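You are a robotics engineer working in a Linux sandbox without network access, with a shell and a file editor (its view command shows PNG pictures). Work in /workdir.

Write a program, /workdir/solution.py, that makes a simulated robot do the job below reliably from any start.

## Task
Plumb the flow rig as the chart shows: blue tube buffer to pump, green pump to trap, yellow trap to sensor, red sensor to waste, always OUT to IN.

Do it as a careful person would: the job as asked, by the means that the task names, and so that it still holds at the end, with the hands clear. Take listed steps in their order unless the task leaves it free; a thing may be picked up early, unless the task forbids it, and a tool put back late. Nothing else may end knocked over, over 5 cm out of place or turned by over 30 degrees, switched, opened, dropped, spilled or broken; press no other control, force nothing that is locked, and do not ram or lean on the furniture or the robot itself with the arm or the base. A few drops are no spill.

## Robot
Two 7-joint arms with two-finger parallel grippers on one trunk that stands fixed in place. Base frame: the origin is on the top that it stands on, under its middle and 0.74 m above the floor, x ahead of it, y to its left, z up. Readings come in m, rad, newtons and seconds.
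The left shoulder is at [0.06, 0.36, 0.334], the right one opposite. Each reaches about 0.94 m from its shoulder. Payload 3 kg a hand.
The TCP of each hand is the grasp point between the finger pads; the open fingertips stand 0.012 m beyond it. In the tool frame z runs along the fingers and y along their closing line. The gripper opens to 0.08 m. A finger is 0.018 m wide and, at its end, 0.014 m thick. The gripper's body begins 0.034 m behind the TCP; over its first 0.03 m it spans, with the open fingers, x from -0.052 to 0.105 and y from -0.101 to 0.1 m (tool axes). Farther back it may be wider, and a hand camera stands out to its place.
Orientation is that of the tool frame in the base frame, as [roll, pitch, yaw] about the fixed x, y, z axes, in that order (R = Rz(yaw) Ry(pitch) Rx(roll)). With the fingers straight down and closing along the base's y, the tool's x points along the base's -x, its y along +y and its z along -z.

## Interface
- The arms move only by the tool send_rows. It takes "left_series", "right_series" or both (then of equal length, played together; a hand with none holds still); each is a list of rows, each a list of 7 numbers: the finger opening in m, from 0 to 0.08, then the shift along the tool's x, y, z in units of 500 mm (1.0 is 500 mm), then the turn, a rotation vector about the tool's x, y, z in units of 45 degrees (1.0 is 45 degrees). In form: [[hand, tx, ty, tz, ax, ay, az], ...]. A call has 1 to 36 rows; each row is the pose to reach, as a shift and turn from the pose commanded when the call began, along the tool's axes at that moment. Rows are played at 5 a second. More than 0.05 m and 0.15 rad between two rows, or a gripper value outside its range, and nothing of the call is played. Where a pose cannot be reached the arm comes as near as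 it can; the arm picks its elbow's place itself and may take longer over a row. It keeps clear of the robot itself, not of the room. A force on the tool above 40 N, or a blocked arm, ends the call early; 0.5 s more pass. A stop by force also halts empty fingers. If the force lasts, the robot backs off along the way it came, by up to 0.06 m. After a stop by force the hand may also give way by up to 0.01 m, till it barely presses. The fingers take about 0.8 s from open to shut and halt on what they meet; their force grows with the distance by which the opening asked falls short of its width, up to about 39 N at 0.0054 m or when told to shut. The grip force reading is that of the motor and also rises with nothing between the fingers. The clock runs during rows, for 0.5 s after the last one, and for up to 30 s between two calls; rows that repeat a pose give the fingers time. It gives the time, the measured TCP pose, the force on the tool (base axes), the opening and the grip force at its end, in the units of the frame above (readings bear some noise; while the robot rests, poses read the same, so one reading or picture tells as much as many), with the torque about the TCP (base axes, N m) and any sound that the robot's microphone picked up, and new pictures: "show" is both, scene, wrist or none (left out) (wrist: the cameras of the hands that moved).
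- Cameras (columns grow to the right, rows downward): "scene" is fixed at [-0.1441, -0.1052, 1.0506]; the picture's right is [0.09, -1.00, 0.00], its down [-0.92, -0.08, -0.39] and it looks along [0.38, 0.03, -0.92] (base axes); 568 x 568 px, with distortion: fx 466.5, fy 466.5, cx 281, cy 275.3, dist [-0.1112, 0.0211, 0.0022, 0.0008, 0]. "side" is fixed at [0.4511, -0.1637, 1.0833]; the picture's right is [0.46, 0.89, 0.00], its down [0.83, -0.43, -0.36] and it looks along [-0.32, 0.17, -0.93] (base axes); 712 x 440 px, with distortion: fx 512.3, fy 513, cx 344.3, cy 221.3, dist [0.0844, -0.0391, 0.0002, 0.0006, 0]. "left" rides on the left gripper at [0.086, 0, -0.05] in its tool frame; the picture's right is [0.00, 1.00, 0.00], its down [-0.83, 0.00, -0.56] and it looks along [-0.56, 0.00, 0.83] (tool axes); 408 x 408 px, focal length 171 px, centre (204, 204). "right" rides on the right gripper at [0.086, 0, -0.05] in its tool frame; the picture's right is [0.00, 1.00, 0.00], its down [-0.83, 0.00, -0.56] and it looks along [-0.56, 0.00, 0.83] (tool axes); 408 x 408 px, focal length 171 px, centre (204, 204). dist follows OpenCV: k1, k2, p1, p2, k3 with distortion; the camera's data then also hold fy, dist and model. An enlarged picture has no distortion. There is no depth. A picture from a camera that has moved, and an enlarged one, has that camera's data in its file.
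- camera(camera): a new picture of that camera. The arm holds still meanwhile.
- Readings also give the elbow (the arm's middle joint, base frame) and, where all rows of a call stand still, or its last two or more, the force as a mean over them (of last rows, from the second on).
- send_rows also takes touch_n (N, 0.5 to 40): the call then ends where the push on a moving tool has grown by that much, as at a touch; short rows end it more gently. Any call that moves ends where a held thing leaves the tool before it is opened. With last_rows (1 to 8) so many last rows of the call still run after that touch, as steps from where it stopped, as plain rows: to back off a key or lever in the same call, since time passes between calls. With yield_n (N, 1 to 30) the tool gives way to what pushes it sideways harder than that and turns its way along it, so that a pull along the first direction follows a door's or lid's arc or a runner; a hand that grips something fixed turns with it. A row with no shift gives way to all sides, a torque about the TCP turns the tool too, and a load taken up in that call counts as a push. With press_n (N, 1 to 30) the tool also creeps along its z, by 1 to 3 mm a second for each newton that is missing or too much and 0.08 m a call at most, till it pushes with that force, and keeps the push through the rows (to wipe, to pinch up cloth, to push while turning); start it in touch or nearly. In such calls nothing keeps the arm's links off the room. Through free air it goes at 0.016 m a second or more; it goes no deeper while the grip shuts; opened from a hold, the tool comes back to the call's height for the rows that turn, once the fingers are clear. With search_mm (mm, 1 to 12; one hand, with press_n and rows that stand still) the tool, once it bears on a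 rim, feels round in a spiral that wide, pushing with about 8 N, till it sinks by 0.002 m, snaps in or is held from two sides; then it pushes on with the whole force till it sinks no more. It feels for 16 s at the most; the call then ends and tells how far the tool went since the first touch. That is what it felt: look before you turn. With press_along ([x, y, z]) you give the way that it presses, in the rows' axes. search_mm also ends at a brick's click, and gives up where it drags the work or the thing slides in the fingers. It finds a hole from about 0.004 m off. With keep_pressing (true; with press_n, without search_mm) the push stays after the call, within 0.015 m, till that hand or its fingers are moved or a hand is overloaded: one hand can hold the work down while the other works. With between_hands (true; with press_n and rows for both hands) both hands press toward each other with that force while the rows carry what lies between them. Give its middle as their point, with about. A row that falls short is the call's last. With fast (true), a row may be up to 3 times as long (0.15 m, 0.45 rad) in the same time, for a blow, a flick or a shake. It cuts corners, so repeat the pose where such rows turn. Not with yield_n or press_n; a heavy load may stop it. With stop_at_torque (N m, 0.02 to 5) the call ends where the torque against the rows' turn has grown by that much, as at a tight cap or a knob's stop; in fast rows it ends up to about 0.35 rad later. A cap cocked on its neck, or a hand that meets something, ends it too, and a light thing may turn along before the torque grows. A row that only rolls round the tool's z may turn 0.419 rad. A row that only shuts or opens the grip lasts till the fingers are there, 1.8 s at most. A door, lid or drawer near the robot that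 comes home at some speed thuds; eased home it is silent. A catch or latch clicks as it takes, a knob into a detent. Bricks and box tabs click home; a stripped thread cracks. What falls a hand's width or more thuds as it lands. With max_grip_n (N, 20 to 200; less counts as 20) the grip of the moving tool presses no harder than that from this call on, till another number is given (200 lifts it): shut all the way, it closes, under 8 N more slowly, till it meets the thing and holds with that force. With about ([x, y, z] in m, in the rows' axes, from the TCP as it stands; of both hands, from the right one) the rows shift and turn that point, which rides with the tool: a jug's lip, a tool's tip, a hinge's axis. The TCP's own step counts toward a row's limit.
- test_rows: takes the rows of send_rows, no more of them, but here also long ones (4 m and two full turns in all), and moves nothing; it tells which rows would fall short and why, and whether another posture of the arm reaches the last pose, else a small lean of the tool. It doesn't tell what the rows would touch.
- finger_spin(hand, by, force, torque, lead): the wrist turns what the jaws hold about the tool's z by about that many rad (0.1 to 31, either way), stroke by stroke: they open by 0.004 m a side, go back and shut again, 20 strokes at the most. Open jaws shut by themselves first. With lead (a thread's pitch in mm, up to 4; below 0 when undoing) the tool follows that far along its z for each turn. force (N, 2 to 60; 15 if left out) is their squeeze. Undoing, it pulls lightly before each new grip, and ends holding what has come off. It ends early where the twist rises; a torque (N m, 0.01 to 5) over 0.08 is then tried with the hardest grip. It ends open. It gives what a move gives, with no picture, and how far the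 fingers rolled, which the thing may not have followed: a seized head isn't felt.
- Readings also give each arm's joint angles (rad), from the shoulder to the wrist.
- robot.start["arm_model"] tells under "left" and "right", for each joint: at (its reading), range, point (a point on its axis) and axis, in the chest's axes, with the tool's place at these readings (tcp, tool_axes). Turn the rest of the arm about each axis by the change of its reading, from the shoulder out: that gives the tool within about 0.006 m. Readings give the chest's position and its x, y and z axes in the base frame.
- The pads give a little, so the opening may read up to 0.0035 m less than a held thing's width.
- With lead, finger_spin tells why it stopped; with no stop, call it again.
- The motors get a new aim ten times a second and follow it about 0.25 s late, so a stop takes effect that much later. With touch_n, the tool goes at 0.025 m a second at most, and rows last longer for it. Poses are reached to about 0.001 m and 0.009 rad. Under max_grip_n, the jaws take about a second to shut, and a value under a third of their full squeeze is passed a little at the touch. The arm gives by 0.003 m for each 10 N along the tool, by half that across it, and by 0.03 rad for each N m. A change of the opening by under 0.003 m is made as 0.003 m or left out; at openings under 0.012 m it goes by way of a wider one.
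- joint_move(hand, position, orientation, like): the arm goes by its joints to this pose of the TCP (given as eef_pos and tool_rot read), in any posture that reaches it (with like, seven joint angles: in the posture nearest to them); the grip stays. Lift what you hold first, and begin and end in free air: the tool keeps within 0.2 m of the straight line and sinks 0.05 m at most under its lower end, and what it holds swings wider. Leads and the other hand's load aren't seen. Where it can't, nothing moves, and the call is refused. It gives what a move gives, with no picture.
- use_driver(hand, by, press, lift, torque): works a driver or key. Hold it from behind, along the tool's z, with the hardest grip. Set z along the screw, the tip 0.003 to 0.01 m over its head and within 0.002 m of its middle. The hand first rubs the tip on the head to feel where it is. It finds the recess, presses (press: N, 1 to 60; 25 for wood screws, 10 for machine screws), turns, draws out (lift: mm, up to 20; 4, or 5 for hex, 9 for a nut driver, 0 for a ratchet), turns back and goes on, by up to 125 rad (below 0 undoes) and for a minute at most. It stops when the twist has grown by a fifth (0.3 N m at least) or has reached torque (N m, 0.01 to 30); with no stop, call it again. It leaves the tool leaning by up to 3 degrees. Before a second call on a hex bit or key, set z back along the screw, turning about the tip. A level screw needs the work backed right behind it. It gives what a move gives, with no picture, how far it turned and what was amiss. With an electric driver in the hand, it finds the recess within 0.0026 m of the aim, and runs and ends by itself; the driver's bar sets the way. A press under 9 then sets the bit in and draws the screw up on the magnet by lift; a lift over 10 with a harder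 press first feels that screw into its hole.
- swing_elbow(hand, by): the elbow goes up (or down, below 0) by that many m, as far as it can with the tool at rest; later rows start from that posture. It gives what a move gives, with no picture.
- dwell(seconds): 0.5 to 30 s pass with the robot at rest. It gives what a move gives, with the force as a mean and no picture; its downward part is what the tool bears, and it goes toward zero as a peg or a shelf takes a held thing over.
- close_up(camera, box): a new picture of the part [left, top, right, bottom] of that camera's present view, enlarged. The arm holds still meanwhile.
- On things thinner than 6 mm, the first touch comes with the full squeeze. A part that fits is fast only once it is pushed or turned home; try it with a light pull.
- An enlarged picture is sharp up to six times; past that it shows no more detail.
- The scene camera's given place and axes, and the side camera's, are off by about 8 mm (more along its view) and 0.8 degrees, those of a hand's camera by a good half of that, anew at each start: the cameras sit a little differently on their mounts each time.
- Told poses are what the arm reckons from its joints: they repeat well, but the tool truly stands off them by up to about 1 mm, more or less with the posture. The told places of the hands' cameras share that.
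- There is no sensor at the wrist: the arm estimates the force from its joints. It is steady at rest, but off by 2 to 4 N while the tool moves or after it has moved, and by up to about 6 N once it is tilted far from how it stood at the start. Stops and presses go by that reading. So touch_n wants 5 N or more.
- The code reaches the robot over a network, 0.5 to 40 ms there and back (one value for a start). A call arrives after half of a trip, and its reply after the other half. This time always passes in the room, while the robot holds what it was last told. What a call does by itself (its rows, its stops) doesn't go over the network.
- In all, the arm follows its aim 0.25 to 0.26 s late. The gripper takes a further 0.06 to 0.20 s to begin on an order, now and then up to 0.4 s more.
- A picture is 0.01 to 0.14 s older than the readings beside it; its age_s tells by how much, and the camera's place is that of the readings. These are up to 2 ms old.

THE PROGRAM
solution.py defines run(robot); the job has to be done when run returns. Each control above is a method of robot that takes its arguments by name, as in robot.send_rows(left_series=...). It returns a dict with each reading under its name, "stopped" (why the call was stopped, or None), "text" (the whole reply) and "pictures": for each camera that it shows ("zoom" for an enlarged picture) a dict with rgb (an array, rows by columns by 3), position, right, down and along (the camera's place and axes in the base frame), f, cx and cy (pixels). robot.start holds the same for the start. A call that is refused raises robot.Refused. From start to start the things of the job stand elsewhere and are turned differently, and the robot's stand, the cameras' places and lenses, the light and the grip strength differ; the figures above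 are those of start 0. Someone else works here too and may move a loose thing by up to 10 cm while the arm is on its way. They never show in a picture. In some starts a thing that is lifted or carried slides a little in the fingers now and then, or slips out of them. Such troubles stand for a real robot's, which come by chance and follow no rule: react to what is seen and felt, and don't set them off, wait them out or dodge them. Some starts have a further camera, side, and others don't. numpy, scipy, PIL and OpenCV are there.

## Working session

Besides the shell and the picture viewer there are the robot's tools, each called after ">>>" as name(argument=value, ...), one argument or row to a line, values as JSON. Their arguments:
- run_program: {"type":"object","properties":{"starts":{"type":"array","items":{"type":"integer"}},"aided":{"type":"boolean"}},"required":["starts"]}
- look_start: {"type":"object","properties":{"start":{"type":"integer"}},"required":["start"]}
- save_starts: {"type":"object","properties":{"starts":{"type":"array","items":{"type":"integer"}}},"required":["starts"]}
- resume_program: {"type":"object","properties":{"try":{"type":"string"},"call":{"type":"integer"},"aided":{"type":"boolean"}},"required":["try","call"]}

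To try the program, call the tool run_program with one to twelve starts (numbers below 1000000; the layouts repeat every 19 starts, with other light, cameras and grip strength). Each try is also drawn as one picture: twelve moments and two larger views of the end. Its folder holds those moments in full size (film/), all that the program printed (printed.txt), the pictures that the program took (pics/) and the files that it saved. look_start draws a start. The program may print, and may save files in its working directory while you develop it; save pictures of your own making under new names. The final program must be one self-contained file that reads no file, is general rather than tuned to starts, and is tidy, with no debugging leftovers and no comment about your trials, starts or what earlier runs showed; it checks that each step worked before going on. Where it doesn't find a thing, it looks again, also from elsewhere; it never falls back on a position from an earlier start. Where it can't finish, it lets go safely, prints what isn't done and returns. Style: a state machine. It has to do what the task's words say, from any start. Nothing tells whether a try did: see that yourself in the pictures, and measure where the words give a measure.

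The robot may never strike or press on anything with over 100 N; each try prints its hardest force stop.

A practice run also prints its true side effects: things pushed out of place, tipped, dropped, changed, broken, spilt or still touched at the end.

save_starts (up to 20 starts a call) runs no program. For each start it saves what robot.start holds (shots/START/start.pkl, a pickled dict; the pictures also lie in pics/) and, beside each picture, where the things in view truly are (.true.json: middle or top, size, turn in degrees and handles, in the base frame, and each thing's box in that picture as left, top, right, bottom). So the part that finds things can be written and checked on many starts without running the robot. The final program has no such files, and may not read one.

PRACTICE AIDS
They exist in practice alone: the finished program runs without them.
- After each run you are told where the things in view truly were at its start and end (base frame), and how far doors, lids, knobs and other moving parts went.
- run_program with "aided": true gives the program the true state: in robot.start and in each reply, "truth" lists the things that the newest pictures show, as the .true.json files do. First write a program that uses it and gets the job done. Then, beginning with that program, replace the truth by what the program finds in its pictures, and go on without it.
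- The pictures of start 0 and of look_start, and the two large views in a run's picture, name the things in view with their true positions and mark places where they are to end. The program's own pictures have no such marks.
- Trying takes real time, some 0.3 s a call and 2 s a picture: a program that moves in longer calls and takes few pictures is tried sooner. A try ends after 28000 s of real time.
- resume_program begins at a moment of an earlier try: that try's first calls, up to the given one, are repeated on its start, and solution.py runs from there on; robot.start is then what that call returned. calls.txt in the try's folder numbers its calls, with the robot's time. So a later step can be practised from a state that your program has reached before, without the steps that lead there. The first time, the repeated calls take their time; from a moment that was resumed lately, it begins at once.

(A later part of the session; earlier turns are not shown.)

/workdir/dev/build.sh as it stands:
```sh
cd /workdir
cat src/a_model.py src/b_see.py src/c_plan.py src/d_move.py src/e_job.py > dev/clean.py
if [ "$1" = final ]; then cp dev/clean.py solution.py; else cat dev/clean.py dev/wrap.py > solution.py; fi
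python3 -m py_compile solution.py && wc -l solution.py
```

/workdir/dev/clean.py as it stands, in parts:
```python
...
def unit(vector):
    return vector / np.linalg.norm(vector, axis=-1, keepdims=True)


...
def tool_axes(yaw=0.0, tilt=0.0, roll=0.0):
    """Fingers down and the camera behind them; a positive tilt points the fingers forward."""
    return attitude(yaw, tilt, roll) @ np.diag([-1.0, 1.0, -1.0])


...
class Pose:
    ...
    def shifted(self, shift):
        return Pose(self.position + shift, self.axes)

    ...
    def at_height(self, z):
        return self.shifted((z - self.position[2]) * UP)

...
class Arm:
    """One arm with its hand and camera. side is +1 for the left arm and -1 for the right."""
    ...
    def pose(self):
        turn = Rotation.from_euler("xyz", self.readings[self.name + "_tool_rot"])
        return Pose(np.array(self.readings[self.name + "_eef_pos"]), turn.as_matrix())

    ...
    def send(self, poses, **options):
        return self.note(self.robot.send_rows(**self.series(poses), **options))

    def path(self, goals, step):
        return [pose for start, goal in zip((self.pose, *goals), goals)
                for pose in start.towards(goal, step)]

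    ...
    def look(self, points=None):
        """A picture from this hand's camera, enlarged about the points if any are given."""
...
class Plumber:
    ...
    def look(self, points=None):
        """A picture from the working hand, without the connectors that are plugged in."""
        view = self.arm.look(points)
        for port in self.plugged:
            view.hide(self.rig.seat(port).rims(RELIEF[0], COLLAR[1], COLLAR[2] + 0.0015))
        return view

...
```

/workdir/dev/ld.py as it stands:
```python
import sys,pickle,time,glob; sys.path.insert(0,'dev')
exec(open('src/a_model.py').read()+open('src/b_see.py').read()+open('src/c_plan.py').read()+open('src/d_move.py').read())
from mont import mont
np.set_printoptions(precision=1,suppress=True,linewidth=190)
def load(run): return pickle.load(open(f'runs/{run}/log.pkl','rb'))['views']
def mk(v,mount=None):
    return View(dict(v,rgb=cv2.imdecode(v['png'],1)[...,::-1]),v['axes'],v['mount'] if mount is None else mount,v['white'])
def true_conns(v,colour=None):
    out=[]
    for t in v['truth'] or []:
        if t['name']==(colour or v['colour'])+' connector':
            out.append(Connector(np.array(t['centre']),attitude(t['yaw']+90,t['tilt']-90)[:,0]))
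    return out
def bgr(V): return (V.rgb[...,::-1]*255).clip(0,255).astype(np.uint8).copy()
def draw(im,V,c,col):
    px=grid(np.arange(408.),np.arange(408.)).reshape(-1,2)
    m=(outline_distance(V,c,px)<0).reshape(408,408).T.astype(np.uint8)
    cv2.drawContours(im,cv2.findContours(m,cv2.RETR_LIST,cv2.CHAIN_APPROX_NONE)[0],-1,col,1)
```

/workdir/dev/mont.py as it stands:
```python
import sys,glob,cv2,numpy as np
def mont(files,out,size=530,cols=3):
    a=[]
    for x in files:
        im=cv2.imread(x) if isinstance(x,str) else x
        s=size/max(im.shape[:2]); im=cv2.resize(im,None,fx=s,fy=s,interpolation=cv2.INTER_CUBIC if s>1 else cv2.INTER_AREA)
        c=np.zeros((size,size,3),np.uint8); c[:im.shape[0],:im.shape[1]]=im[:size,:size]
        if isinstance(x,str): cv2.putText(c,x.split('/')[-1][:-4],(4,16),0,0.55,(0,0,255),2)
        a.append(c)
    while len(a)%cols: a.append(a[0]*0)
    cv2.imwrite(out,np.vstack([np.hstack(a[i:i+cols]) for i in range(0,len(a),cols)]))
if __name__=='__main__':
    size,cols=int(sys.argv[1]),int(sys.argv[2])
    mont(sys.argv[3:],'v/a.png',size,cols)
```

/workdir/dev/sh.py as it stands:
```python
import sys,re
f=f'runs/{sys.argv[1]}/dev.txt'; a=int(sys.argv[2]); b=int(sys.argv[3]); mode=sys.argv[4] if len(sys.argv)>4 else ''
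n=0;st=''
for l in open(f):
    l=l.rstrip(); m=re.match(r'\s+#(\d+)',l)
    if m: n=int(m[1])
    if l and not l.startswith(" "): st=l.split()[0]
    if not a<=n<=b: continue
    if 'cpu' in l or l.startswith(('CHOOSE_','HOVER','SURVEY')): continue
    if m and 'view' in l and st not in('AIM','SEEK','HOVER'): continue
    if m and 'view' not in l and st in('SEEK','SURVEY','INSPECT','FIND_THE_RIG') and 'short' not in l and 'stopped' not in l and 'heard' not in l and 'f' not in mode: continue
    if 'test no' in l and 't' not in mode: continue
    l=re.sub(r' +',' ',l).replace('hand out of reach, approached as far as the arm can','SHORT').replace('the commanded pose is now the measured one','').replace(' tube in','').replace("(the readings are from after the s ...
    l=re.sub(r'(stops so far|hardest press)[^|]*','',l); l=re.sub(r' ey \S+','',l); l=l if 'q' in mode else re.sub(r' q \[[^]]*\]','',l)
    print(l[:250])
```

```bash
cd /workdir && cat dev/vw.py dev/g.py; python3 dev/vw.py 021_start27 420 4 10 11 15 17 22 27 37 42
```

```text
import sys,pickle,cv2,numpy as np
sys.path.insert(0,'dev')
from mont import mont
L=pickle.load(open(f'runs/{sys.argv[1]}/log.pkl','rb'))['views']
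size,cols=int(sys.argv[2]),int(sys.argv[3])
sel=[]
for a in sys.argv[4:]:
    if a.isdigit(): sel.append(int(a))
    elif ':' in a and a[0].isdigit(): sel+=list(range(*[int(x) for x in a.split(':')]))
    else:
        st,*r=a.split(':'); r=[int(x) for x in r]
        sel+=[i for i,v in enumerate(L) if v['state']==st][slice(*r) if r else slice(None)]
ims=[]
for i in sel:
    v=L[i]; im=cv2.imdecode(v['png'],1)[::-1,::-1].copy()
    cv2.putText(im,f"{i} #{v['n']} {v['state']} {v['cam'][0]} p{v['port']}",(4,20),0,0.7,(0,0,255),2); ims.append(im)
mont(ims,'v/a.png',size,cols)
exec(open('dev/ld.py').read())
np.set_printoptions(precision=3)
run=sys.argv[1]; L=load(run); ims=[]
for i in map(int,sys.argv[2:]):
    vs=L[i:i+3]; assert all(v['state']=='survey' for v in vs),[v['state'] for v in vs]
    v=vs[0]; rig=Rig(*v['rig']); plugged={PORTS[k] for k in v['plugged']}; V=[mk(x) for x in vs]; port=PORTS[v['port']]
    for w in V:
        for p in plugged: w.hide(rig.seat(p).rims(RELIEF[0], COLLAR[1], COLLAR[2] + 0.0015))
    cs=measure_connectors(V,port.colour,rig,v['target'])
    clouds={c:np.r_[tube_points(V,c,rig),nose_points(V,c,rig,v['target'])] for c in PAINTS}
    others=np.concatenate([c for n,c in clouds.items() if n!=port.colour])
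    k=2000; im=np.full((600,600,3),255,np.uint8); ctr=v['target']
    px=lambda p:(int(300-(p[1]-ctr[1])*k),int(200-(p[0]-ctr[0])*k))
    COL=dict(blue=(255,0,0),green=(0,160,0),yellow=(0,200,230),red=(0,0,255))
    cv2.line(im,px([0.28,1]),px([0.28,-1]),(0,0,0),2)
    for c,cl in clouds.items():
        for j,p in enumerate(cl):
            cv2.circle(im,px(p),int(p[3]*k),COL[c],1)
        for p in cl[::25]: cv2.putText(im,f'{p[2]*1000:.0f}',px(p),0,0.45,(0,0,0),1)
    for c in cs:
        cv2.arrowedLine(im,px(c.at(-0.021)),px(c.at(0.021)),(0,0,0),2)
        t0=time.time(); gs=sorted(possible_grips(c,port,clouds[port.colour],others,rig,plugged),key=lambda g:g.cost)
        print(i,port,c.centre,round(heading_of(c.axis)),round(pitch_of(c.axis)),len(gs),round(time.time()-t0,1))
        for g in [g for g in gs if g.fit_to_plug][:2]+[g for g in gs if g.on_collar and not g.fit_to_plug][:2]+[g for g in gs if not g.on_collar][:2]:
            print('    ',round(g.spot,3),g.pose.position,'yaw',round(heading_of(-g.pose.axes[:,0])),'tilt',round(pitch_of(-g.pose.axes[:,0])),'cost',round(g.cost,2),'side',g.sidestep[:2]*1000,'strain',round(strain(g.pose),2),g.fit_to_plug)
    ims+=[bgr(V[0])[::-1,::-1],im]
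mont(ims,'v/a.png',450,4)
```

View /workdir/v/a.png

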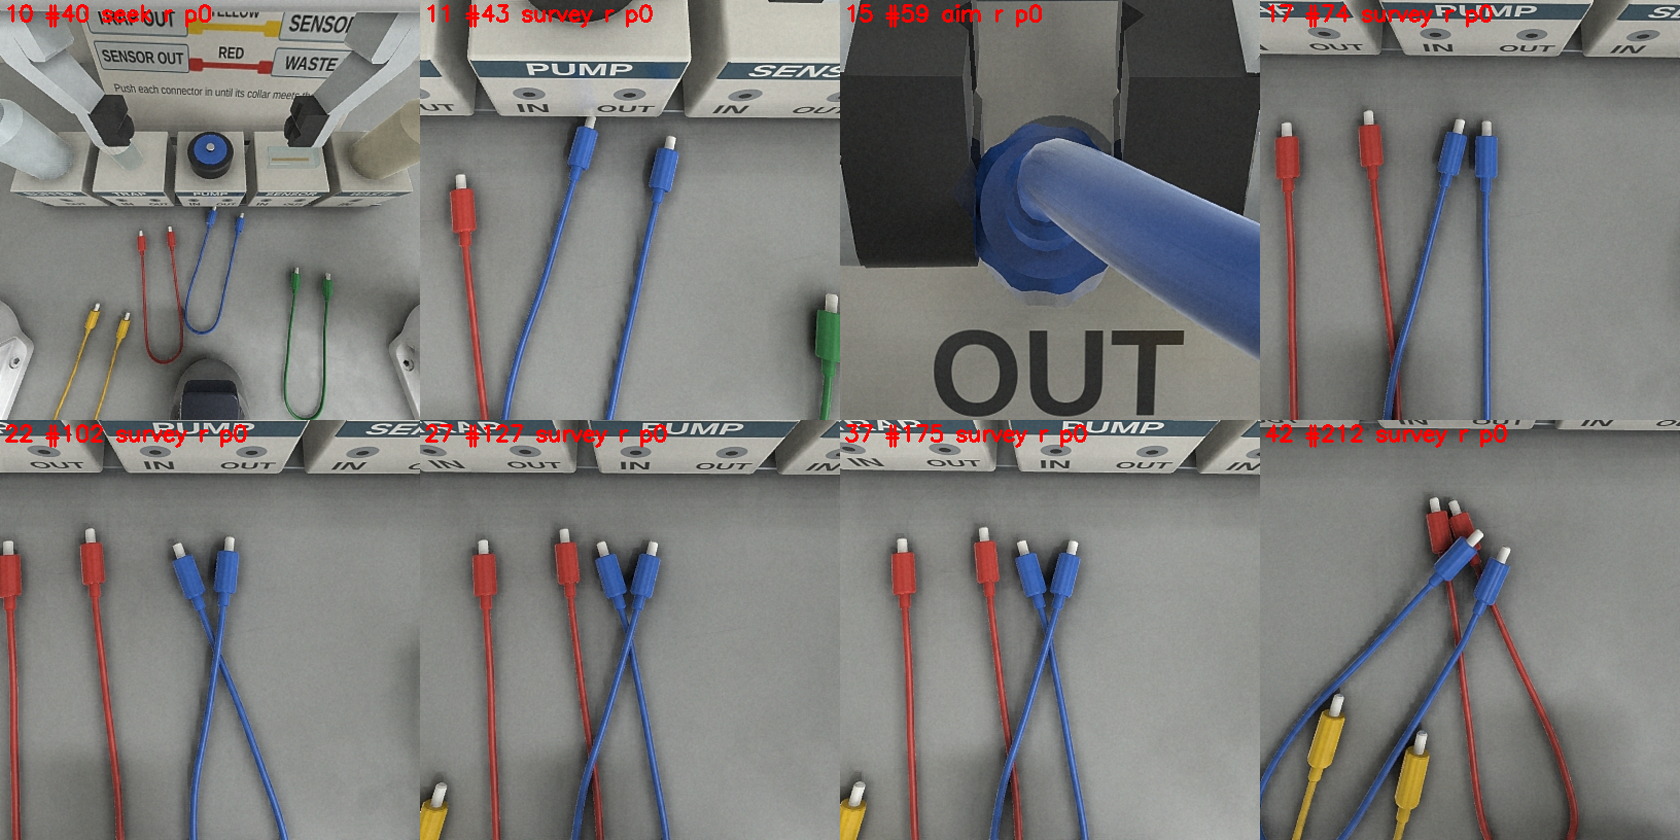

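```bash
cd /workdir && python3 dev/vw.py 021_start27 420 4 100 101 104 105 109 110 115 119; python3 dev/sh.py 021_start27 536 552 f
```

```text
 #538 528.9 r p [0.1693 0.0178 0.0536] [33.8 13. -0.1] F [1.2, 0.3, 0.6] w 0.0218
 #539 view 104
TAKE red WASTE IN right
 #540 532.3 r T p [0.1664 0.039 0.0145] [33.7 13. -0.1] F [0.3, 0.0, 1.4] w 0.0218
 #541 533.6 r p [0.1664 0.039 0.0145] [33.7 13. -0.1] F [-0.1, 0.0, 1.3] w 0.0026
 #542 535.1 r p [0.1618 0.036 0.0377] [33.7 13. -0.1] F [0.5, -0.2, -1.4] w 0.0026
LAY_OUT red WASTE IN right
 #548 538.3 r p [ 0.1315 -0.0579 0.0664] [-0.3 3. 0.1] F [7.6, 7.5, -0.8] w 0.0022 heard: pop
 #549 540.2 r T p [ 0.1301 -0.0602 0.0423] [-0.4 3.1 0.2] F [11.4, 7.8, 1.9] w 0.0022
 #550 542.8 r p [ 0.132 -0.0583 0.0439] [-1.1 3.2 0.7] F [0.4, 1.0, -0.1] w 0.0181
 #551 544.3 r p [ 0.1267 -0.062 0.0648] [ 0.5 3.2 -0.1] F [2.9, 3.3, -0.5] w 0.0185
SEEK red WASTE IN right
 target [ 0.2301 -0.06 0.0065]
INSPECT red WASTE IN right
```

View /workdir/v/a.png

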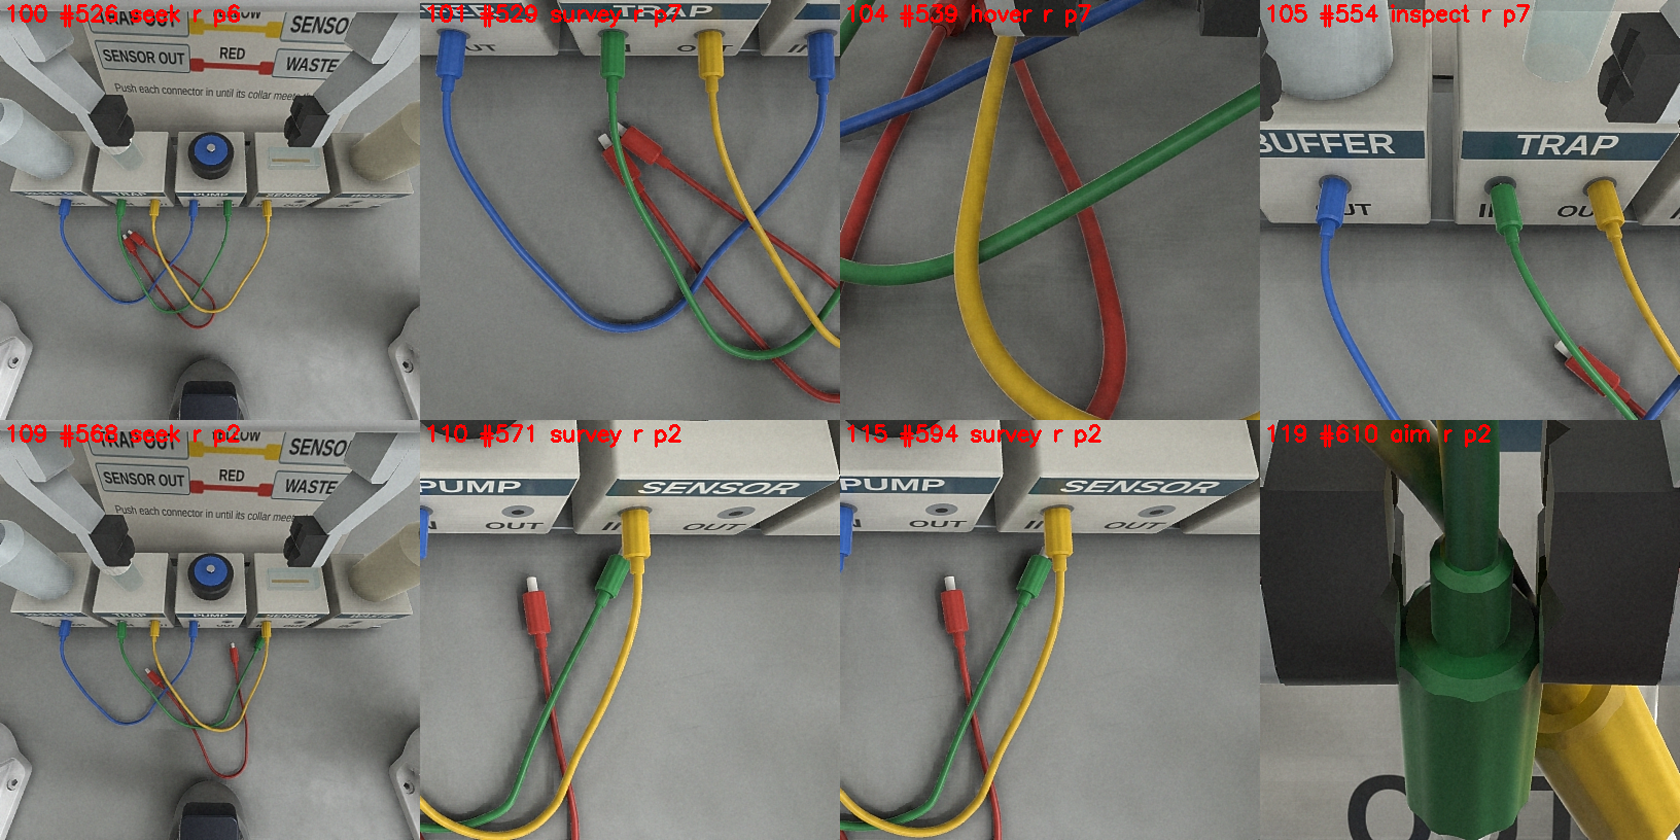

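```bash
cd /workdir && python3 dev/sum.py 021_start28
```

```text
#40 b:BUFFO r v11 c(195,-21,6 h33 p0 q92) c(222,-63,6 h33 p0 q91) G(y33 t26 s-7 $0.1 plug) w11.8 aim15 P <snap@62>
#67 b:PUMPI r v17 c(213,-14,6 h-55 p0 q89) G(y-35 t18 s-7 $0.5 plug) w11.5 aim21 P <snap@89>
#101 g:TRAPI l v23 c(186,-194,6 h-9 p0 q92) c(177,-244,6 h-10 p0 q92) G(y11 t13 s-7 $0.5 plug) w11.8 aim27 P <snap@151>
#161 g:PUMPO l v29 c(186,-44,6 h-58 p0 q92) G(y-38 t22 s-11 $0.7 plug) w11.8 aim33 P <snap@183>
#191 y:SENSI l v35 c(126,165,7 h-4 p-3 q88) c(126,120,6 h-1 p0 q84) G(y6 t-28 s-93 $5.5) w2.4 L(44,122,29 y6 t-28)
#351 y:SENSI l v40 c(126,168,7 h-4 p-4 q87) c(135,120,9 h-8 p-14 q85) G(y-3 t-15 s-33 $4.3) w2.9 L(172,-60,16 y0 t-15)
#379 y:SENSI l v45 c(208,-43,8 h-27 p-7 q92) G(y-17 t22 s5 $3.7 side-5,-17) touch w35.5
#401 y:SENSI l v50 c(208,-40,6 h-35 p0 q91) G(y-25 t18 s-11 $1.3 plug side2,-14) touch w35.3
#427 y:SENSI r v55 c(156,162,7 h48 p-4 q76) G(y48 t7 s5 $3.5 side7,-28) w11.8 L(209,166,17 y-0 t10)
#449 y:SENSI r v59 c(208,167,7 h20 p-3 q94) G(y20 t13 s-7 $0.0 plug) w11.8 aim63 P <snap@471>
#479 y:TRAPO r v65 c(213,-89,6 h-48 p0 q86) G(y-28 t26 s-11 $1.4 plug side-13,-7) w11.8 aim69 P !the connector slipped out [RECOVER]
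#510 y:TRAPO r v71 c(265,78,10 h14 p-20 q89) G(y4 t22 s-16 $3.8) w11.5 L(212,61,28 y-0 t32) <thud@534>
#538 y:TRAPO r v76 c(194,121,10 h69 p-24 q89) G(y48 t-0 s-33 $5.7 side-13,12) w0.0
#558 y:TRAPO r v81 c(225,108,11 h51 p-33 q75) G(y21 t-0 s-11 $5.3 plug side-33,19) moved[4.0, 0.5]q0.83
#574 y:TRAPO r v86 c(226,108,11 h58 p-26 q68) G(y41 t-15 s-123 $5.8) w2.6 L(118,-86,18 y45 t-15)
#599 y:TRAPO r v91 c(169,39,42 h68 p-7 q91) G(y68 t-0 s-16 $6.2 side-6,2) w11.5 L(188,-44,20 y0 t8)
#621 y:TRAPO r v95 c(231,-33,29 h-19 p-11 q81) G(y14 t-15 s-69 $4.8) w2.6 L(150,-45,16 y-0 t-15) <thud@645>
#646 y:TRAPO r v100 c(227,-7,37 h16 p-10 q86) G(y44 t13 s-57 $4.7) w2.6 L(150,-15,27 y0 t3)
#674 y:TRAPO r v105 c(259,-19,9 h-7 p-12 q82) G(y6 t13 s-45 $7.2 side-13,-32) w0.0
#697 y:TRAPO r v110 c(251,-51,10 h-35 p-19 q77) G(y6 t13 s-81 $5.8) w2.6 L(126,-44,32 y-0 t3)
#725 y:TRAPO r v115 c(238,-36,9 h-15 p-15 q79) G(y12 t13 s-69 $4.8) w2.9 L(123,-46,30 y-0 t3)
#750 y:TRAPO r v120 c(236,-22,9 h-5 p-15 q76) G(y23 t13 s-57 $4.6) w2.4 L(172,61,26 y-0 t13)
#775 y:TRAPO r v125
#790 y:TRAPO r v129 c(262,-145,8 h159 p7 q68) c(248,-136,8 h154 p7 q67) G(y-6 t22 s5 $6.4 side8,-1) moved[4.1, -1.3]q0.0
#809 y:TRAPO r v134 c(222,-59,9 h32 p-16 q85) G(y32 t18 s-11 $0.9 plug) w11.5 aim138 P <snap@831>
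#843 r:WASTI l v140 c(180,53,6 h-32 p0 q89) c(203,81,6 h-38 p0 q87) G(y-32 t22 s-11 $1.1 plug) !the hand doesn't get over the co [RECOVER]
#860 r:WASTI l v144 c(180,53,6 h-32 p0 q89) c(203,81,6 h-38 p0 q88) G(y-32 t22 s-11 $3.1 plug) w11.5 aim148 !the arm was blocked (arm near th [RECOVER] L(209,-120,17 y-0 t22)
#904 r:WASTI l v150 c(225,-119,6 h-17 p0 q93) G(y-7 t26 s-7 $0.3 plug) w11.5 aim154 P <snap@926>
#931 r:SENSO l v156 c(200,-20,6 h59 p0 q85) G(y29 t13 s-16 $4.5 side8,-30) touch w12.0 L(188,-105,18 y0 t13)
#956 r:SENSO l v160 c(207,-94,6 h41 p0 q91) G(y41 t18 s-7 $0.2 plug) w12.0 aim164 P <snap@978> [INSPECT] [RESEAT]
```

```bash
cd /workdir && python3 dev/vw.py 021_start28 420 4 34 35 40 45 48 65 69 71 76 81 91 95; python3 dev/sh.py 021_start28 488 510 f
```

```text
 conn [ 0.2126 -0.0887 0.0065] -48 0 0.86
 true [0.269, -0.086, 0.047] 0.0 0
 true [0.213, -0.09, 0.007] -49.0 -1
 grip [ 0.2056 -0.0809 0.0155] [-28. 26. 0.] spot -0.011 open 0.028 cost 1.43 plug side [-13. -7.]
 #491 375.0 r p [ 0.178 -0.08 0.0511] [-28.1 26. -0.2] F [1.3, 1.5, -0.6] w 0.0286
 #492 view 68
 fit yellow [ 1. 0.1 -0. ] -2.2 0.85
TAKE yellow TRAP OUT right
 #493 378.2 r T p [ 0.2053 -0.0803 0.0155] [-28.8 26.1 0.3] F [-0.6, 2.2, 0.0] w 0.0286
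 #494 379.5 r p [ 0.2054 -0.0804 0.0156] [-28.8 25.6 0.4] F [-0.3, 2.2, -0.2] w 0.0118
 #495 381.0 r p [ 0.1968 -0.076 0.0372] [-28.8 25.6 0.3] F [0.7, 1.4, -1.1] w 0.0118
CARRY yellow TRAP OUT right
 #497 384.0 r p [0.2342 0.088 0.0541] [-0.3 27.8 0.1] F [0.4, 0.7, -0.6] w 0.0118
AIM yellow TRAP OUT right
 #498 view 69
 held (array([ 9.2, 1.4, -0. ]), -4) true (array([10.5, -2. , 0.6]), 2)
 #500 387.1 r p [0.2337 0.0873 0.0524] [-0.5 33.5 0.4] F [-0.8, 1.8, -2.1] w 0.0118
PRESS yellow TRAP OUT right
 #501 403.3 r P p [0.242 0.0869 0.0526] [-1.9 32.2 -0.1] F [-1.7, -0.5, -1.2] w 0.0 the right went: [0.0049, -0.0004, 0.0] | stopped in row 3 (right hand): the held thing left the tool; 
 #502 405.2 r p [0.2224 0.0867 0.0528] [-1.9 32.2 -0.1] F [-0.3, -0.3, -1.2] w 0.0
AIM yellow TRAP OUT right
 SETBACK the connector slipped out
RECOVER yellow TRAP OUT right
 #503 406.4 r p [0.2224 0.0867 0.0528] [-1.9 32.2 -0.2] F [-0.3, -0.3, -1.1] w 0.025
 #504 407.7 r p [0.2374 0.0869 0.0771] [-1.9 32.2 -0.1] F [-0.6, 1.3, -1.6] w 0.025
SEEK yellow TRAP OUT right
 #506 410.1 r p [0.2504 0.0203 0.2901] [0. 0.1 0. ] F [0.6, 0.7, -1.8] w 0.0799
 #507 412.1 join r p [0.2497 0.0197 0.29 ] [-0.1 -0. 0.2] F [0.1, 0.9, -1.1] w 0.0799
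 #509 413.7 r p [0.2599 0.0002 0.2406] [ 0.2 -19.8 0.1] F [0.2, 0.6, -0.7] w 0.0799
 #510 view 70
 target [0.267 0.08 0.0061]
```

View /workdir/v/a.png

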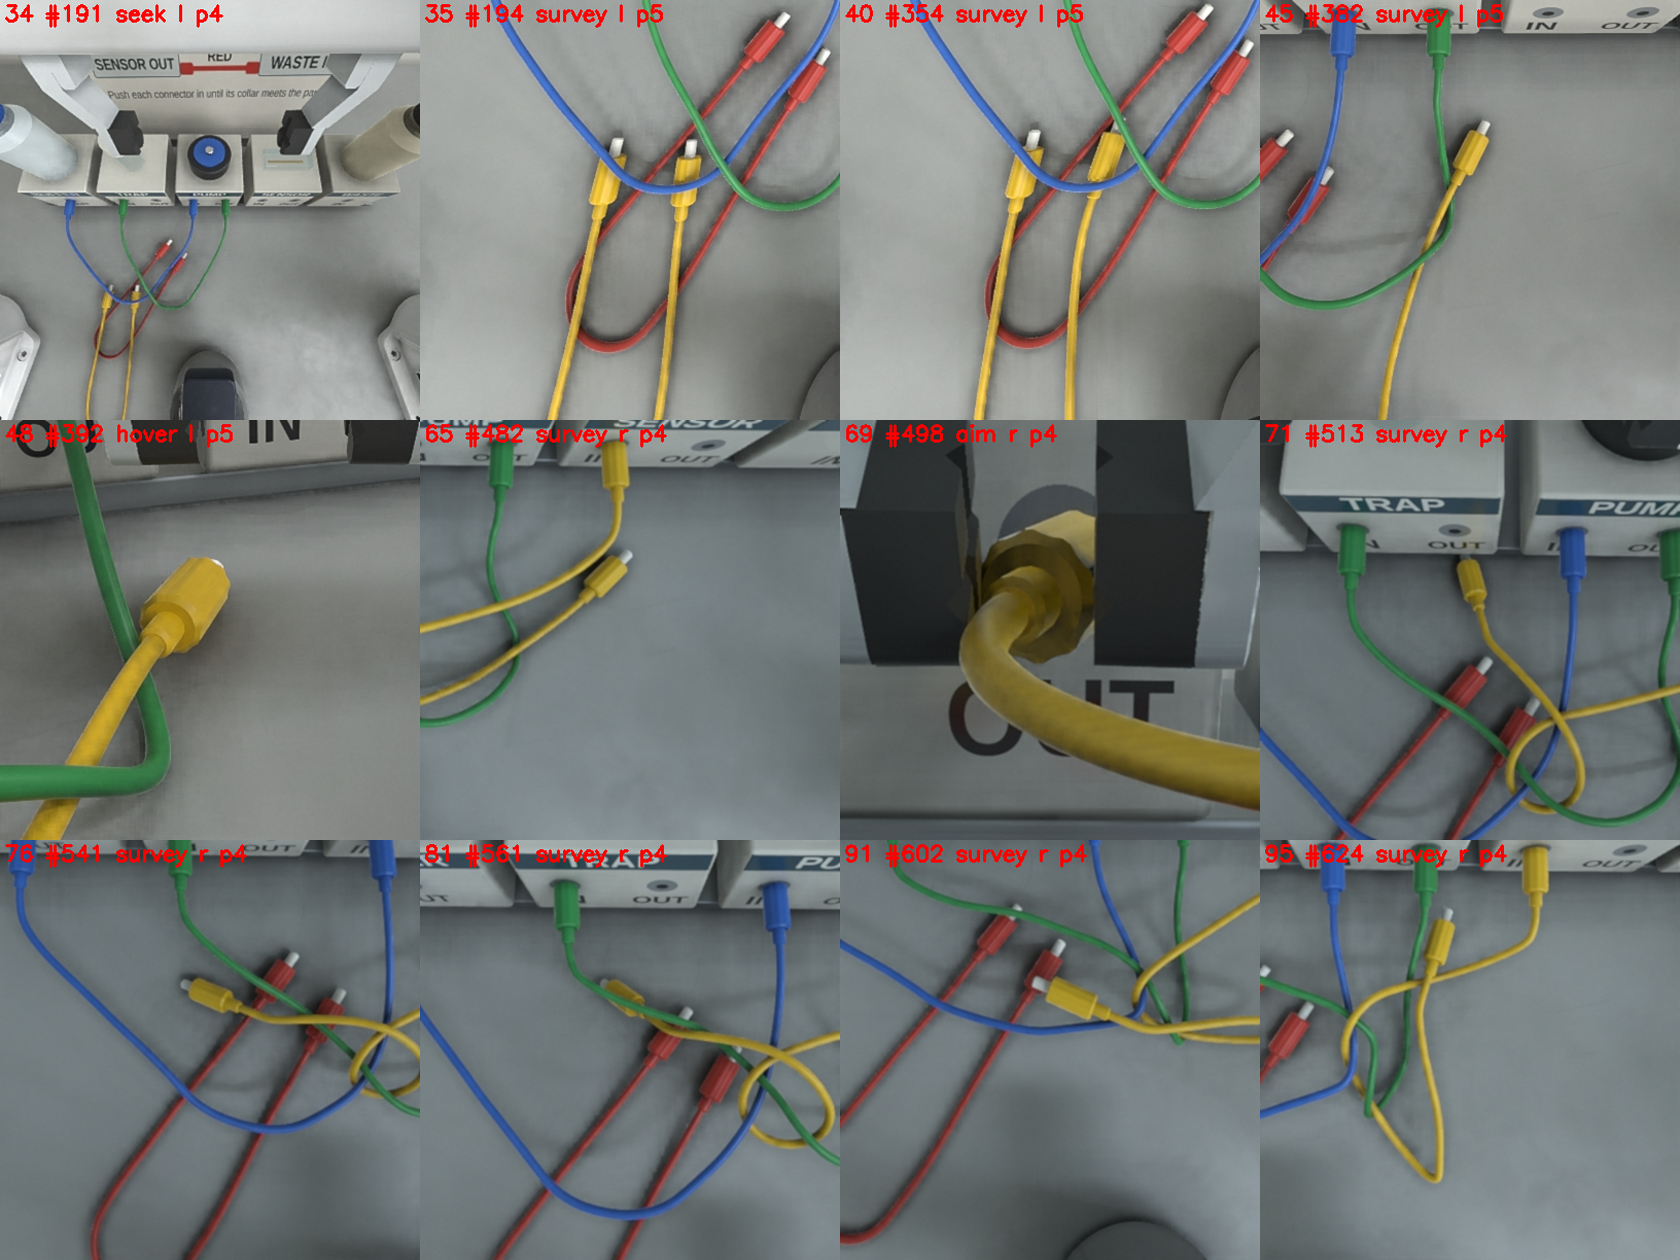

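```bash
cd /workdir && sed -n '538,550p' runs/021_start27/calls.txt | cut -c1-160; cat > dev/x_pull.py <<'EOF'
def run(robot):
    readings = dict(robot.start)
    arm = Arm(robot, readings, 'right', -1); arm.opening = 0.0
    print(arm.pose.position, readings['right_contact_force'])
    a = arm.pose.at_height(0.076); b = Pose(np.array([0.1315, -0.058, 0.076]), tool_axes(0, 3))
    for goal in (a, b, b, b):
        r = arm.send(arm.path([goal], 0.01)[:36], touch_n=5.0)
        print(r['time_s'], arm.pose.position, r['right_contact_force'], r['right_width'], r['stopped'], r.get('heard'))
        if r['stopped']: break
    way = unit(b.position - arm.pose.position)
    arm.look()
    for i in range(8):
        r = arm.send([arm.pose.shifted(0.003 * way)] * 3)
        print(r['time_s'], arm.pose.position, r['right_contact_force'], r['right_width'], r['stopped'], r.get('heard'))
EOF
sh dev/build.sh; cat dev/clean.py dev/x_pull.py > solution.py
```

```text
538 528.9 s send_rows
539 528.9 s close_up
540 532.3 s send_rows
541 533.6 s send_rows
542 535.1 s send_rows
543 535.6 s test_rows
544 535.6 s test_rows
545 535.6 s test_rows
546 535.6 s test_rows
547 535.6 s test_rows
548 538.3 s send_rows
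549 540.2 s send_rows
550 542.8 s send_rows
1560 solution.py
```

>>> resume_program(
  try="021_start27",
  call=542,
)

```text
start 27: the program ran to its end; ended at 550 s after 11 calls; force stops 0; side effects: rig yellow tube is still touched; rig red tube is still touched; rig green tube is still touched; picture: runs/022_start27/film.png
truly, at the start (base frame, m): yellow tube middle [-0.003, 0.181, 0.003]; yellow connector middle [0.104, 0.18, 0.007], turned -104.0 degrees; yellow connector middle [0.092, 0.131, 0.007], turned -104.0 degrees; red tube middle [0.118, 0.076, 0.003]; red connector middle [0.217, 0.116, 0.007], turned -82.0 degrees; red connector middle [0.225, 0.067, 0.007], turned -82.0 degrees; blue tube middle [0.156, 0.001, 0.003]; blue connector middle [0.262, -0.002, 0.007], turned -105.0 degrees; blue connector middle [0.249, -0.051, 0.007], turned -105.0 degrees; green tube middle [0.052, -0.141, 0.003]; green connector middle [0.159, -0.136, 0.007], turned -101.0 degrees; green connector middle [0.149, -0.185, 0.007], turned -101.0 degrees; plumbing chart middle [0.516, -0.032, 0.133], turned -93.0 degrees
truly, at the end (base frame, m): yellow tube middle [0.177, -0.016, 0.058]; yellow connector middle [0.269, 0.086, 0.047], turned -90.0 degrees; yellow connector middle [0.269, -0.086, 0.047], turned -90.0 degrees; red tube middle [0.125, -0.015, 0.03]; red connector middle [0.188, 0.09, 0.007], turned -40.0 degrees; red connector middle [0.219, -0.016, 0.013], turned -32.0 degrees; blue tube middle [0.18, 0.128, 0.024]; blue connector middle [0.269, 0.224, 0.047], turned -90.0 degrees; blue connector middle [0.268, 0.027, 0.046], turned -92.0 degrees; green tube middle [0.181, 0.007, 0.059]; green connector middle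 [0.267, 0.132, 0.048], turned -71.0 degrees; green connector middle [0.266, -0.029, 0.048], turned -83.0 degrees; plumbing chart middle [0.516, -0.032, 0.133], turned -93.0 degrees
[0.1616 0.0361 0.0376] [0.5, -0.2, -1.4]
537.1 [0.1623 0.0358 0.0759] [1.0, 0.6, -1.7] 0.0022 None None
540.9 [ 0.1408 -0.0311  0.076 ] [4.0, 1.2, -0.4] 0.0022 stopped in row 8 (right hand): the force on the tool changed by as much as was asked; the commanded pose now lies on the row's line, as far along as the tool got None
542.0 [ 0.1404 -0.0331  0.0757] [5.9, 2.3, -0.6] 0.0022 None None
543.1 [ 0.1392 -0.0356  0.076 ] [7.5, 4.0, -0.4] 0.0022 None None
544.2 [ 0.1387 -0.0375  0.0762] [9.3, 5.4, -1.3] 0.0022 None None
545.4 [ 0.1383 -0.0403  0.0762] [9.8, 6.4, -0.9] 0.0022 None None
546.5 [ 0.1384 -0.0426  0.0763] [11.5, 7.9, -1.3] 0.0022 None None
547.6 [ 0.1377 -0.0447  0.0765] [14.0, 10.1, -2.2] 0.0022 None None
548.7 [ 0.137  -0.047   0.0767] [15.3, 11.0, -2.8] 0.0022 None None
549.8 [ 0.1365 -0.0495  0.0772] [16.8, 13.1, -3.7] 0.0022 None None
```

```bash
cd /workdir && cat > dev/slide.py <<'EOF'
import sys,re,glob,numpy as np
def nums(s): return [float(x) for x in re.findall(r'-?\d+\.?\d*',s)]
rows=[];F=[]
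for f in sorted(sum([glob.glob(f'runs/{r}_start*/dev.txt') for r in sys.argv[1:]],[])):
    conns=[];g=None;st='';cur=None
    for l in open(f):
        if l[0]!=' ':
            st=l.split()[0] if l.split() else st
            if st=='SURVEY': conns=[]
        if l.startswith('  conn'): conns.append(nums(l))
        if l.startswith('  grip'):
            v=nums(l); c=min(conns,key=lambda c:np.hypot(c[0]-v[0],c[1]-v[1])); g=(v[6]*1000,(v[3]-c[3]+90)%180-90,v[4],c[4])
        if l.startswith('      held') and g:
            t=nums(l.split('true')[1]); m=nums(l.split('true')[0])
            cur=[f.split('/')[1],*g,*(t if len(t)==4 else [99]*4),m[0] if m else 99,m[3] if m else 99,'']; rows.append(cur); g=None
        if st=='PRESS' and cur and '#' in l and 'press_n' in l: cur[-1]+='S' if 'snap' in l else 'x'
        if st in('CARRY','LAY_OUT') and ' F [' in l: F.append(nums(l.split(' F ')[1])[:3])
for r in sorted(rows,key=lambda r:(r[1],abs(r[2]))):
    if abs(r[5])>2 or abs(r[8])>7 or r[-1]!='S': print(r)
print(len(rows)); 
for s in sorted({r[1] for r in rows}):
    for k in (0,10,20,30):
        q=[r for r in rows if r[1]==s and abs(abs(r[2])-k)<5]
        if q: print(s,k,len(q),'slide',np.round(np.mean([r[5] for r in q]),1),'|pitch|',np.round(np.mean([abs(r[8]) for r in q]),1),'ok',sum(r[-1]=='S' for r in q))
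F=np.array(F); print(np.percentile(np.linalg.norm(F,axis=1),[50,90,97,99,100]),np.percentile(np.linalg.norm(F[:,:2],axis=1),[50,90,97,99,100]))
EOF
python3 dev/slide.py 017 018 021
```

```text
['018_start20', -11.0, 0.0, 7.0, -5.0, 4.4, 0.2, 0.9, 2.0, 6.6, 2.0, 'S']
['021_start25', -11.0, 0.0, 13.0, -16.0, 3.3, 0.2, -0.2, 7.0, 99, 99, '']
['021_start28', -11.0, 0.0, 22.0, 0.0, 0.6, 0.1, 0.3, -2.0, 0.3, -3.0, '']
['021_start27', -11.0, 10.0, 30.0, 0.0, -0.2, 0.8, -2.2, -9.0, -0.1, -6.0, '']
['018_start19', -11.0, -20.0, 7.0, -14.0, -4.0, 0.5, -1.1, 0.0, -0.4, 2.0, 'S']
['018_start23', -11.0, -20.0, 7.0, -4.0, 2.7, -0.2, -0.2, 5.0, -0.0, 4.0, 'xxxx']
['021_start26', -11.0, 20.0, 26.0, 0.0, 3.1, 0.1, 0.4, 3.0, 3.0, 2.0, 'S']
['021_start28', -11.0, 20.0, 22.0, 0.0, 3.6, 0.7, 0.5, 3.0, 9.0, 4.0, 'S']
['021_start28', -11.0, 20.0, 26.0, 0.0, 10.5, -2.0, 0.6, 2.0, 9.2, -4.0, 'x']
['018_start19', -11.0, -30.0, 22.0, -4.0, 1.9, 0.6, -6.9, -60.0, 1.2, 2.0, 'xxxxxx']
['021_start27', -11.0, 30.0, 30.0, -4.0, 0.7, 0.9, -7.7, -38.0, -2.2, -36.0, '']
['021_start29', -11.0, 30.0, 18.0, 0.0, 3.0, 0.1, 0.2, 3.0, 6.0, 4.0, 'S']
['018_start20', -7.0, 0.0, 13.0, 0.0, -2.1, 0.4, -0.4, 1.0, -0.1, 2.0, 'S']
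['021_start24', -7.0, 0.0, 7.0, -4.0, -1.2, 0.7, -0.6, 6.0, -0.7, 6.0, '']
['021_start24', -7.0, 0.0, 13.0, -3.0, -1.9, 0.4, -3.6, 25.0, -1.0, 26.0, '']
['021_start25', -7.0, 0.0, 7.0, -7.0, -3.5, -0.7, -0.2, 3.0, -3.5, 2.0, 'S']
['021_start27', -7.0, 0.0, 13.0, -6.0, 13.6, 0.3, 4.7, 20.0, 6.6, 12.0, 'xxx']
['018_start21', -7.0, -10.0, 13.0, 0.0, -2.6, -0.4, -0.3, 2.0, -3.3, 2.0, 'S']
['018_start20', -7.0, 30.0, 18.0, 0.0, 2.4, -0.4, 0.9, 3.0, 3.2, 4.0, 'S']
['018_start21', -7.0, -30.0, 18.0, -9.0, 2.2, -0.3, 0.6, 3.0, 3.0, 4.0, 'S']
['018_start21', -7.0, -30.0, 7.0, -3.0, 3.3, 0.1, 0.0, 2.0, 3.7, 2.0, 'S']
['021_start25', -7.0, -30.0, 13.0, 0.0, 2.1, -0.0, 0.1, 5.0, 2.9, 6.0, 'S']
['021_start26', -7.0, 30.0, 18.0, 0.0, 3.5, 0.4, 0.2, 3.0, 0.0, 2.0, 'S']
['021_start26', -7.0, 30.0, -0.0, -21.0, 2.2, 0.1, 1.9, 2.0, 0.1, 2.0, 'S']
['021_start29', -7.0, 30.0, 13.0, -6.0, 2.9, 0.6, -0.1, 3.0, 3.1, 2.0, 'S']
104
-11.0 0 13 slide 0.5 |pitch| 2.7 ok 11
-11.0 10 4 slide 0.2 |pitch| 4.5 ok 3
-11.0 20 6 slide 2.7 |pitch| 2.7 ok 4
-11.0 30 5 slide 1.6 |pitch| 21.0 ok 3
-7.0 0 45 slide -0.5 |pitch| 3.7 ok 42
-7.0 10 10 slide -0.0 |pitch| 2.4 ok 10
-7.0 20 12 slide 0.4 |pitch| 2.6 ok 12
-7.0 30 9 slide 2.1 |pitch| 3.2 ok 9
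[ 1.72336879  2.98427034  3.77006629  4.46479435 13.94309865] [ 1.20415946  2.37697286  2.95725811  3.5900956  13.81303732]
```

```bash
cd /workdir && python3 dev/sh.py 021_start24 236 285 q | cut -c1-230; cat dev/kin.py | head -40
```

```text
 #236 180.2 r p [ 0.2129 -0.0328 0.1201] [-0. -2.5 1.2] F [0.1, -2.1, -0.8] w 0.0799 q [ 0.6 0.4 0.6 2.3 2.9 -0.6 -1.8] right SHORT: row 1 (row 1: joint 5, 6 at its end (1 is at the shoulder); short by 0.027 m and 0.017 rad)
 conn [ 0.208 -0.0302 0.007 ] -11 -3 0.94
 conn [ 0.1959 -0.0688 0.0075] -13 -6 0.94
 true [0.206, -0.03, 0.007] -11.0 0
 true [0.194, -0.068, 0.007] -13.0 0
 grip [ 0.2012 -0.0288 0.0145] [-11. 13. 0.] spot -0.007 open 0.021 cost 0.0 plug side [0. 0.]
 #240 184.4 r p [ 0.1923 -0.0264 0.0535] [-11.3 13.2 0. ] F [0.6, -0.3, 0.0] w 0.0207 q [ 1.3 0.5 0.2 2.4 2.4 -0.5 -0.7]
 #241 view 39
 fit green [-1.5 0.5 0.1] -0.2 0.88
TAKE green TRAP IN right
 #242 187.0 r T p [ 0.2008 -0.0296 0.0143] [-10.9 13.1 -0. ] F [0.3, 0.5, 1.4] w 0.0207 q [ 1.4 0.6 0.1 2.4 2.2 -0.4 -0.6]
 #243 188.3 r p [ 0.2009 -0.0296 0.0143] [-10.9 12.7 0.2] F [0.9, 0.5, 0.9] w 0.0116 q [ 1.4 0.6 0.1 2.4 2.2 -0.4 -0.6]
 #244 189.8 r p [ 0.1964 -0.0279 0.0378] [-10.9 12.7 0.2] F [-0.2, -2.4, -1.5] w 0.0116 q [ 1.3 0.5 0.2 2.4 2.3 -0.4 -0.7]
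CARRY green TRAP IN right
 #252 192.8 r p [0.2392 0.1366 0.0522] [-2.2 17.3 8.3] F [1.0, -1.4, 0.9] w 0.0116 q [ 1.3 0.7 0.1 1.8 2.3 -0.5 -1. ]
AIM green TRAP IN right
 #253 view 40
 held (array([-1. , 0.5, -3.3]), 26) true (array([-1.9, 0.4, -3.6]), 25)
LAY_OUT green TRAP IN right
 #256 197.1 r p [ 0.2047 -0.0007 0.0442] [ 0.2 -8.4 0.2] F [1.4, 0.9, 0.8] w 0.0116 q [ 0.6 0.7 0.6 2.1 2.7 -0.5 -1.7]
 #257 198.8 r T p [0.2039 0.0003 0.0199] [ 0.2 -8.4 0.2] F [2.9, -2.3, 1.7] w 0.0116 q [ 0.6 0.7 0.6 2.1 2.6 -0.5 -1.5]
 #258 199.9 r p [0.204 0.0002 0.0199] [ 0.2 -8.8 0.5] F [2.7, -1.7, 0.8] w 0.0224 q [ 0.6 0.7 0.6 2.1 2.6 -0.5 -1.5]
 #259 201.2 r p [ 0.2079 -0.0001 0.0432] [ 0.2 -8.8 0.4] F [2.0, -0.9, -0.7] w 0.0224 q [ 0.6 0.7 0.7 2.1 2.6 -0.6 -1.5]
SEEK green TRAP IN right
 #263 202.2 r p [ 0.2066 -0.0009 0.0748] [ 0.2 -8.4 0.9] F [0.0, -2.2, 0.2] w 0.0796 q [ 0.6 0.6 0.6 2.1 2.9 -0.6 -1.8] right SHORT: row 2 (row 2: joint 5, 6 at its end (1 is at the shoulder); short by 0.039 m and 0.017 rad)
 SETBACK the hand doesn't come up
RECOVER green TRAP IN right
 #264 203.1 r p [ 0.2066 -0.0009 0.0747] [ 0.1 -8.4 0.9] F [0.0, -2.2, 0.2] w 0.0796 q [ 0.6 0.6 0.6 2.1 2.9 -0.6 -1.8]
 #265 203.8 r p [ 0.2096 -0.0015 0.0798] [ 0.2 -8.2 1.3] F [0.1, -1.2, -0.1] w 0.0796 q [ 0.6 0.6 0.6 2.1 2.9 -0.6 -1.8] right SHORT: row 1 (row 1: joint 5, 6 at its end (1 is at the shoulder); short by 0.009 m and 0.017 rad)
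SEEK green TRAP IN right
 #269 204.6 r p [ 0.21 -0.0038 0.0826] [-0.3 -7.9 1.8] F [1.3, -1.2, 0.2] w 0.0796 q [ 0.6 0.5 0.6 2.2 2.9 -0.6 -1.8] right SHORT: row 1 (row 1: joint 5, 6 at its end (1 is at the shoulder); short by 0.031 m and 0.035 rad)
 #270 view 41
 target [ 0.2038 -0.0287 0.0064]
 #274 205.5 r p [ 0.2109 -0.0041 0.0843] [-0.2 -8.4 2. ] F [1.6, -0.4, -0.1] w 0.0796 q [ 0.6 0.5 0.6 2.2 2.9 -0.6 -1.8] right SHORT: row 1 (row 1: joint 5, 6 at its end (1 is at the shoulder); short by 0.035 m and 0.07 rad)
 #279 206.4 r p [ 0.2092 -0.0306 0.1115] [ 0.1 -6.5 2.3] F [0.4, 0.1, 0.3] w 0.0796 q [ 0.5 0.4 0.7 2.3 2.9 -0.6 -1.8] right SHORT: row 2 (row 2: joint 5, 6 at its end (1 is at the shoulder); short by 0.034 m and 0.035 rad)
 #284 207.2 r p [ 0.2084 -0.0221 0.1178] [ 0.2 -6.1 3.1] F [-0.1, -1.7, 0.8] w 0.0796 q [ 0.5 0.4 0.7 2.3 2.9 -0.6 -1.8] right SHORT: row 1 (row 1: joint 5, 6 at its end (1 is at the shoulder); short by 0.02 m and 0.035 rad)
 conn [ 0.2069 -0. 0.0071] -5 -4 0.94
 conn [ 0.1982 -0.058 0.007 ] -16 -3 0.94
 true [0.205, 0.001, 0.007] -5.0 0
 true [0.197, -0.057, 0.007] -16.0 0
 grip [0.2 0.0006 0.0146] [-5. 13. 0.] spot -0.007 open 0.021 cost 0.0 plug side [0. 0.]
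import numpy as np,pickle
from scipy.spatial.transform import Rotation as Rot
np.set_printoptions(precision=3,suppress=True,linewidth=170)
S=pickle.load(open('/workdir/shots/0/start.pkl','rb'))
def fk(h,q,full=False):
    m=S['arm_model'][h]; R=np.eye(3); t=np.array([0,0,0.334]); pts=[];axs=[]
    for a,p,d in zip(m['axis'],m['point'],np.array(q)-m['at']):
        a=np.array(a);p=np.array(p); pts.append(R@p+t); axs.append(R@a)
        Q=Rot.from_rotvec(a*d).as_matrix(); t=t+R@(p-Q@p); R=R@Q
    p=R@np.array(m['tcp'])+t; Rt=R@np.array(m['tool_axes']).T
    return (p,Rt,np.array(pts),np.array(axs)) if full else (p,Rt)
if __name__=='__main__':
    for run in ('006','007'):
        L=pickle.load(open(f'runs/{run}_start0/log.pkl','rb')); prev=None
        for p in L:
            if p['cam'] in('left','right'):
                h=p['cam']; q=p['last'][h+'_joint angles']
                if q==prev: continue
                prev=q
                P,R,pts,ax=fk(h,q,True)
                print(h,p['poses'][h][0],np.array(q),'elbow',np.array(p['last'][h+'_elbow']),'wrist',pts[5],(P-p['poses'][h][0])*1000)
```

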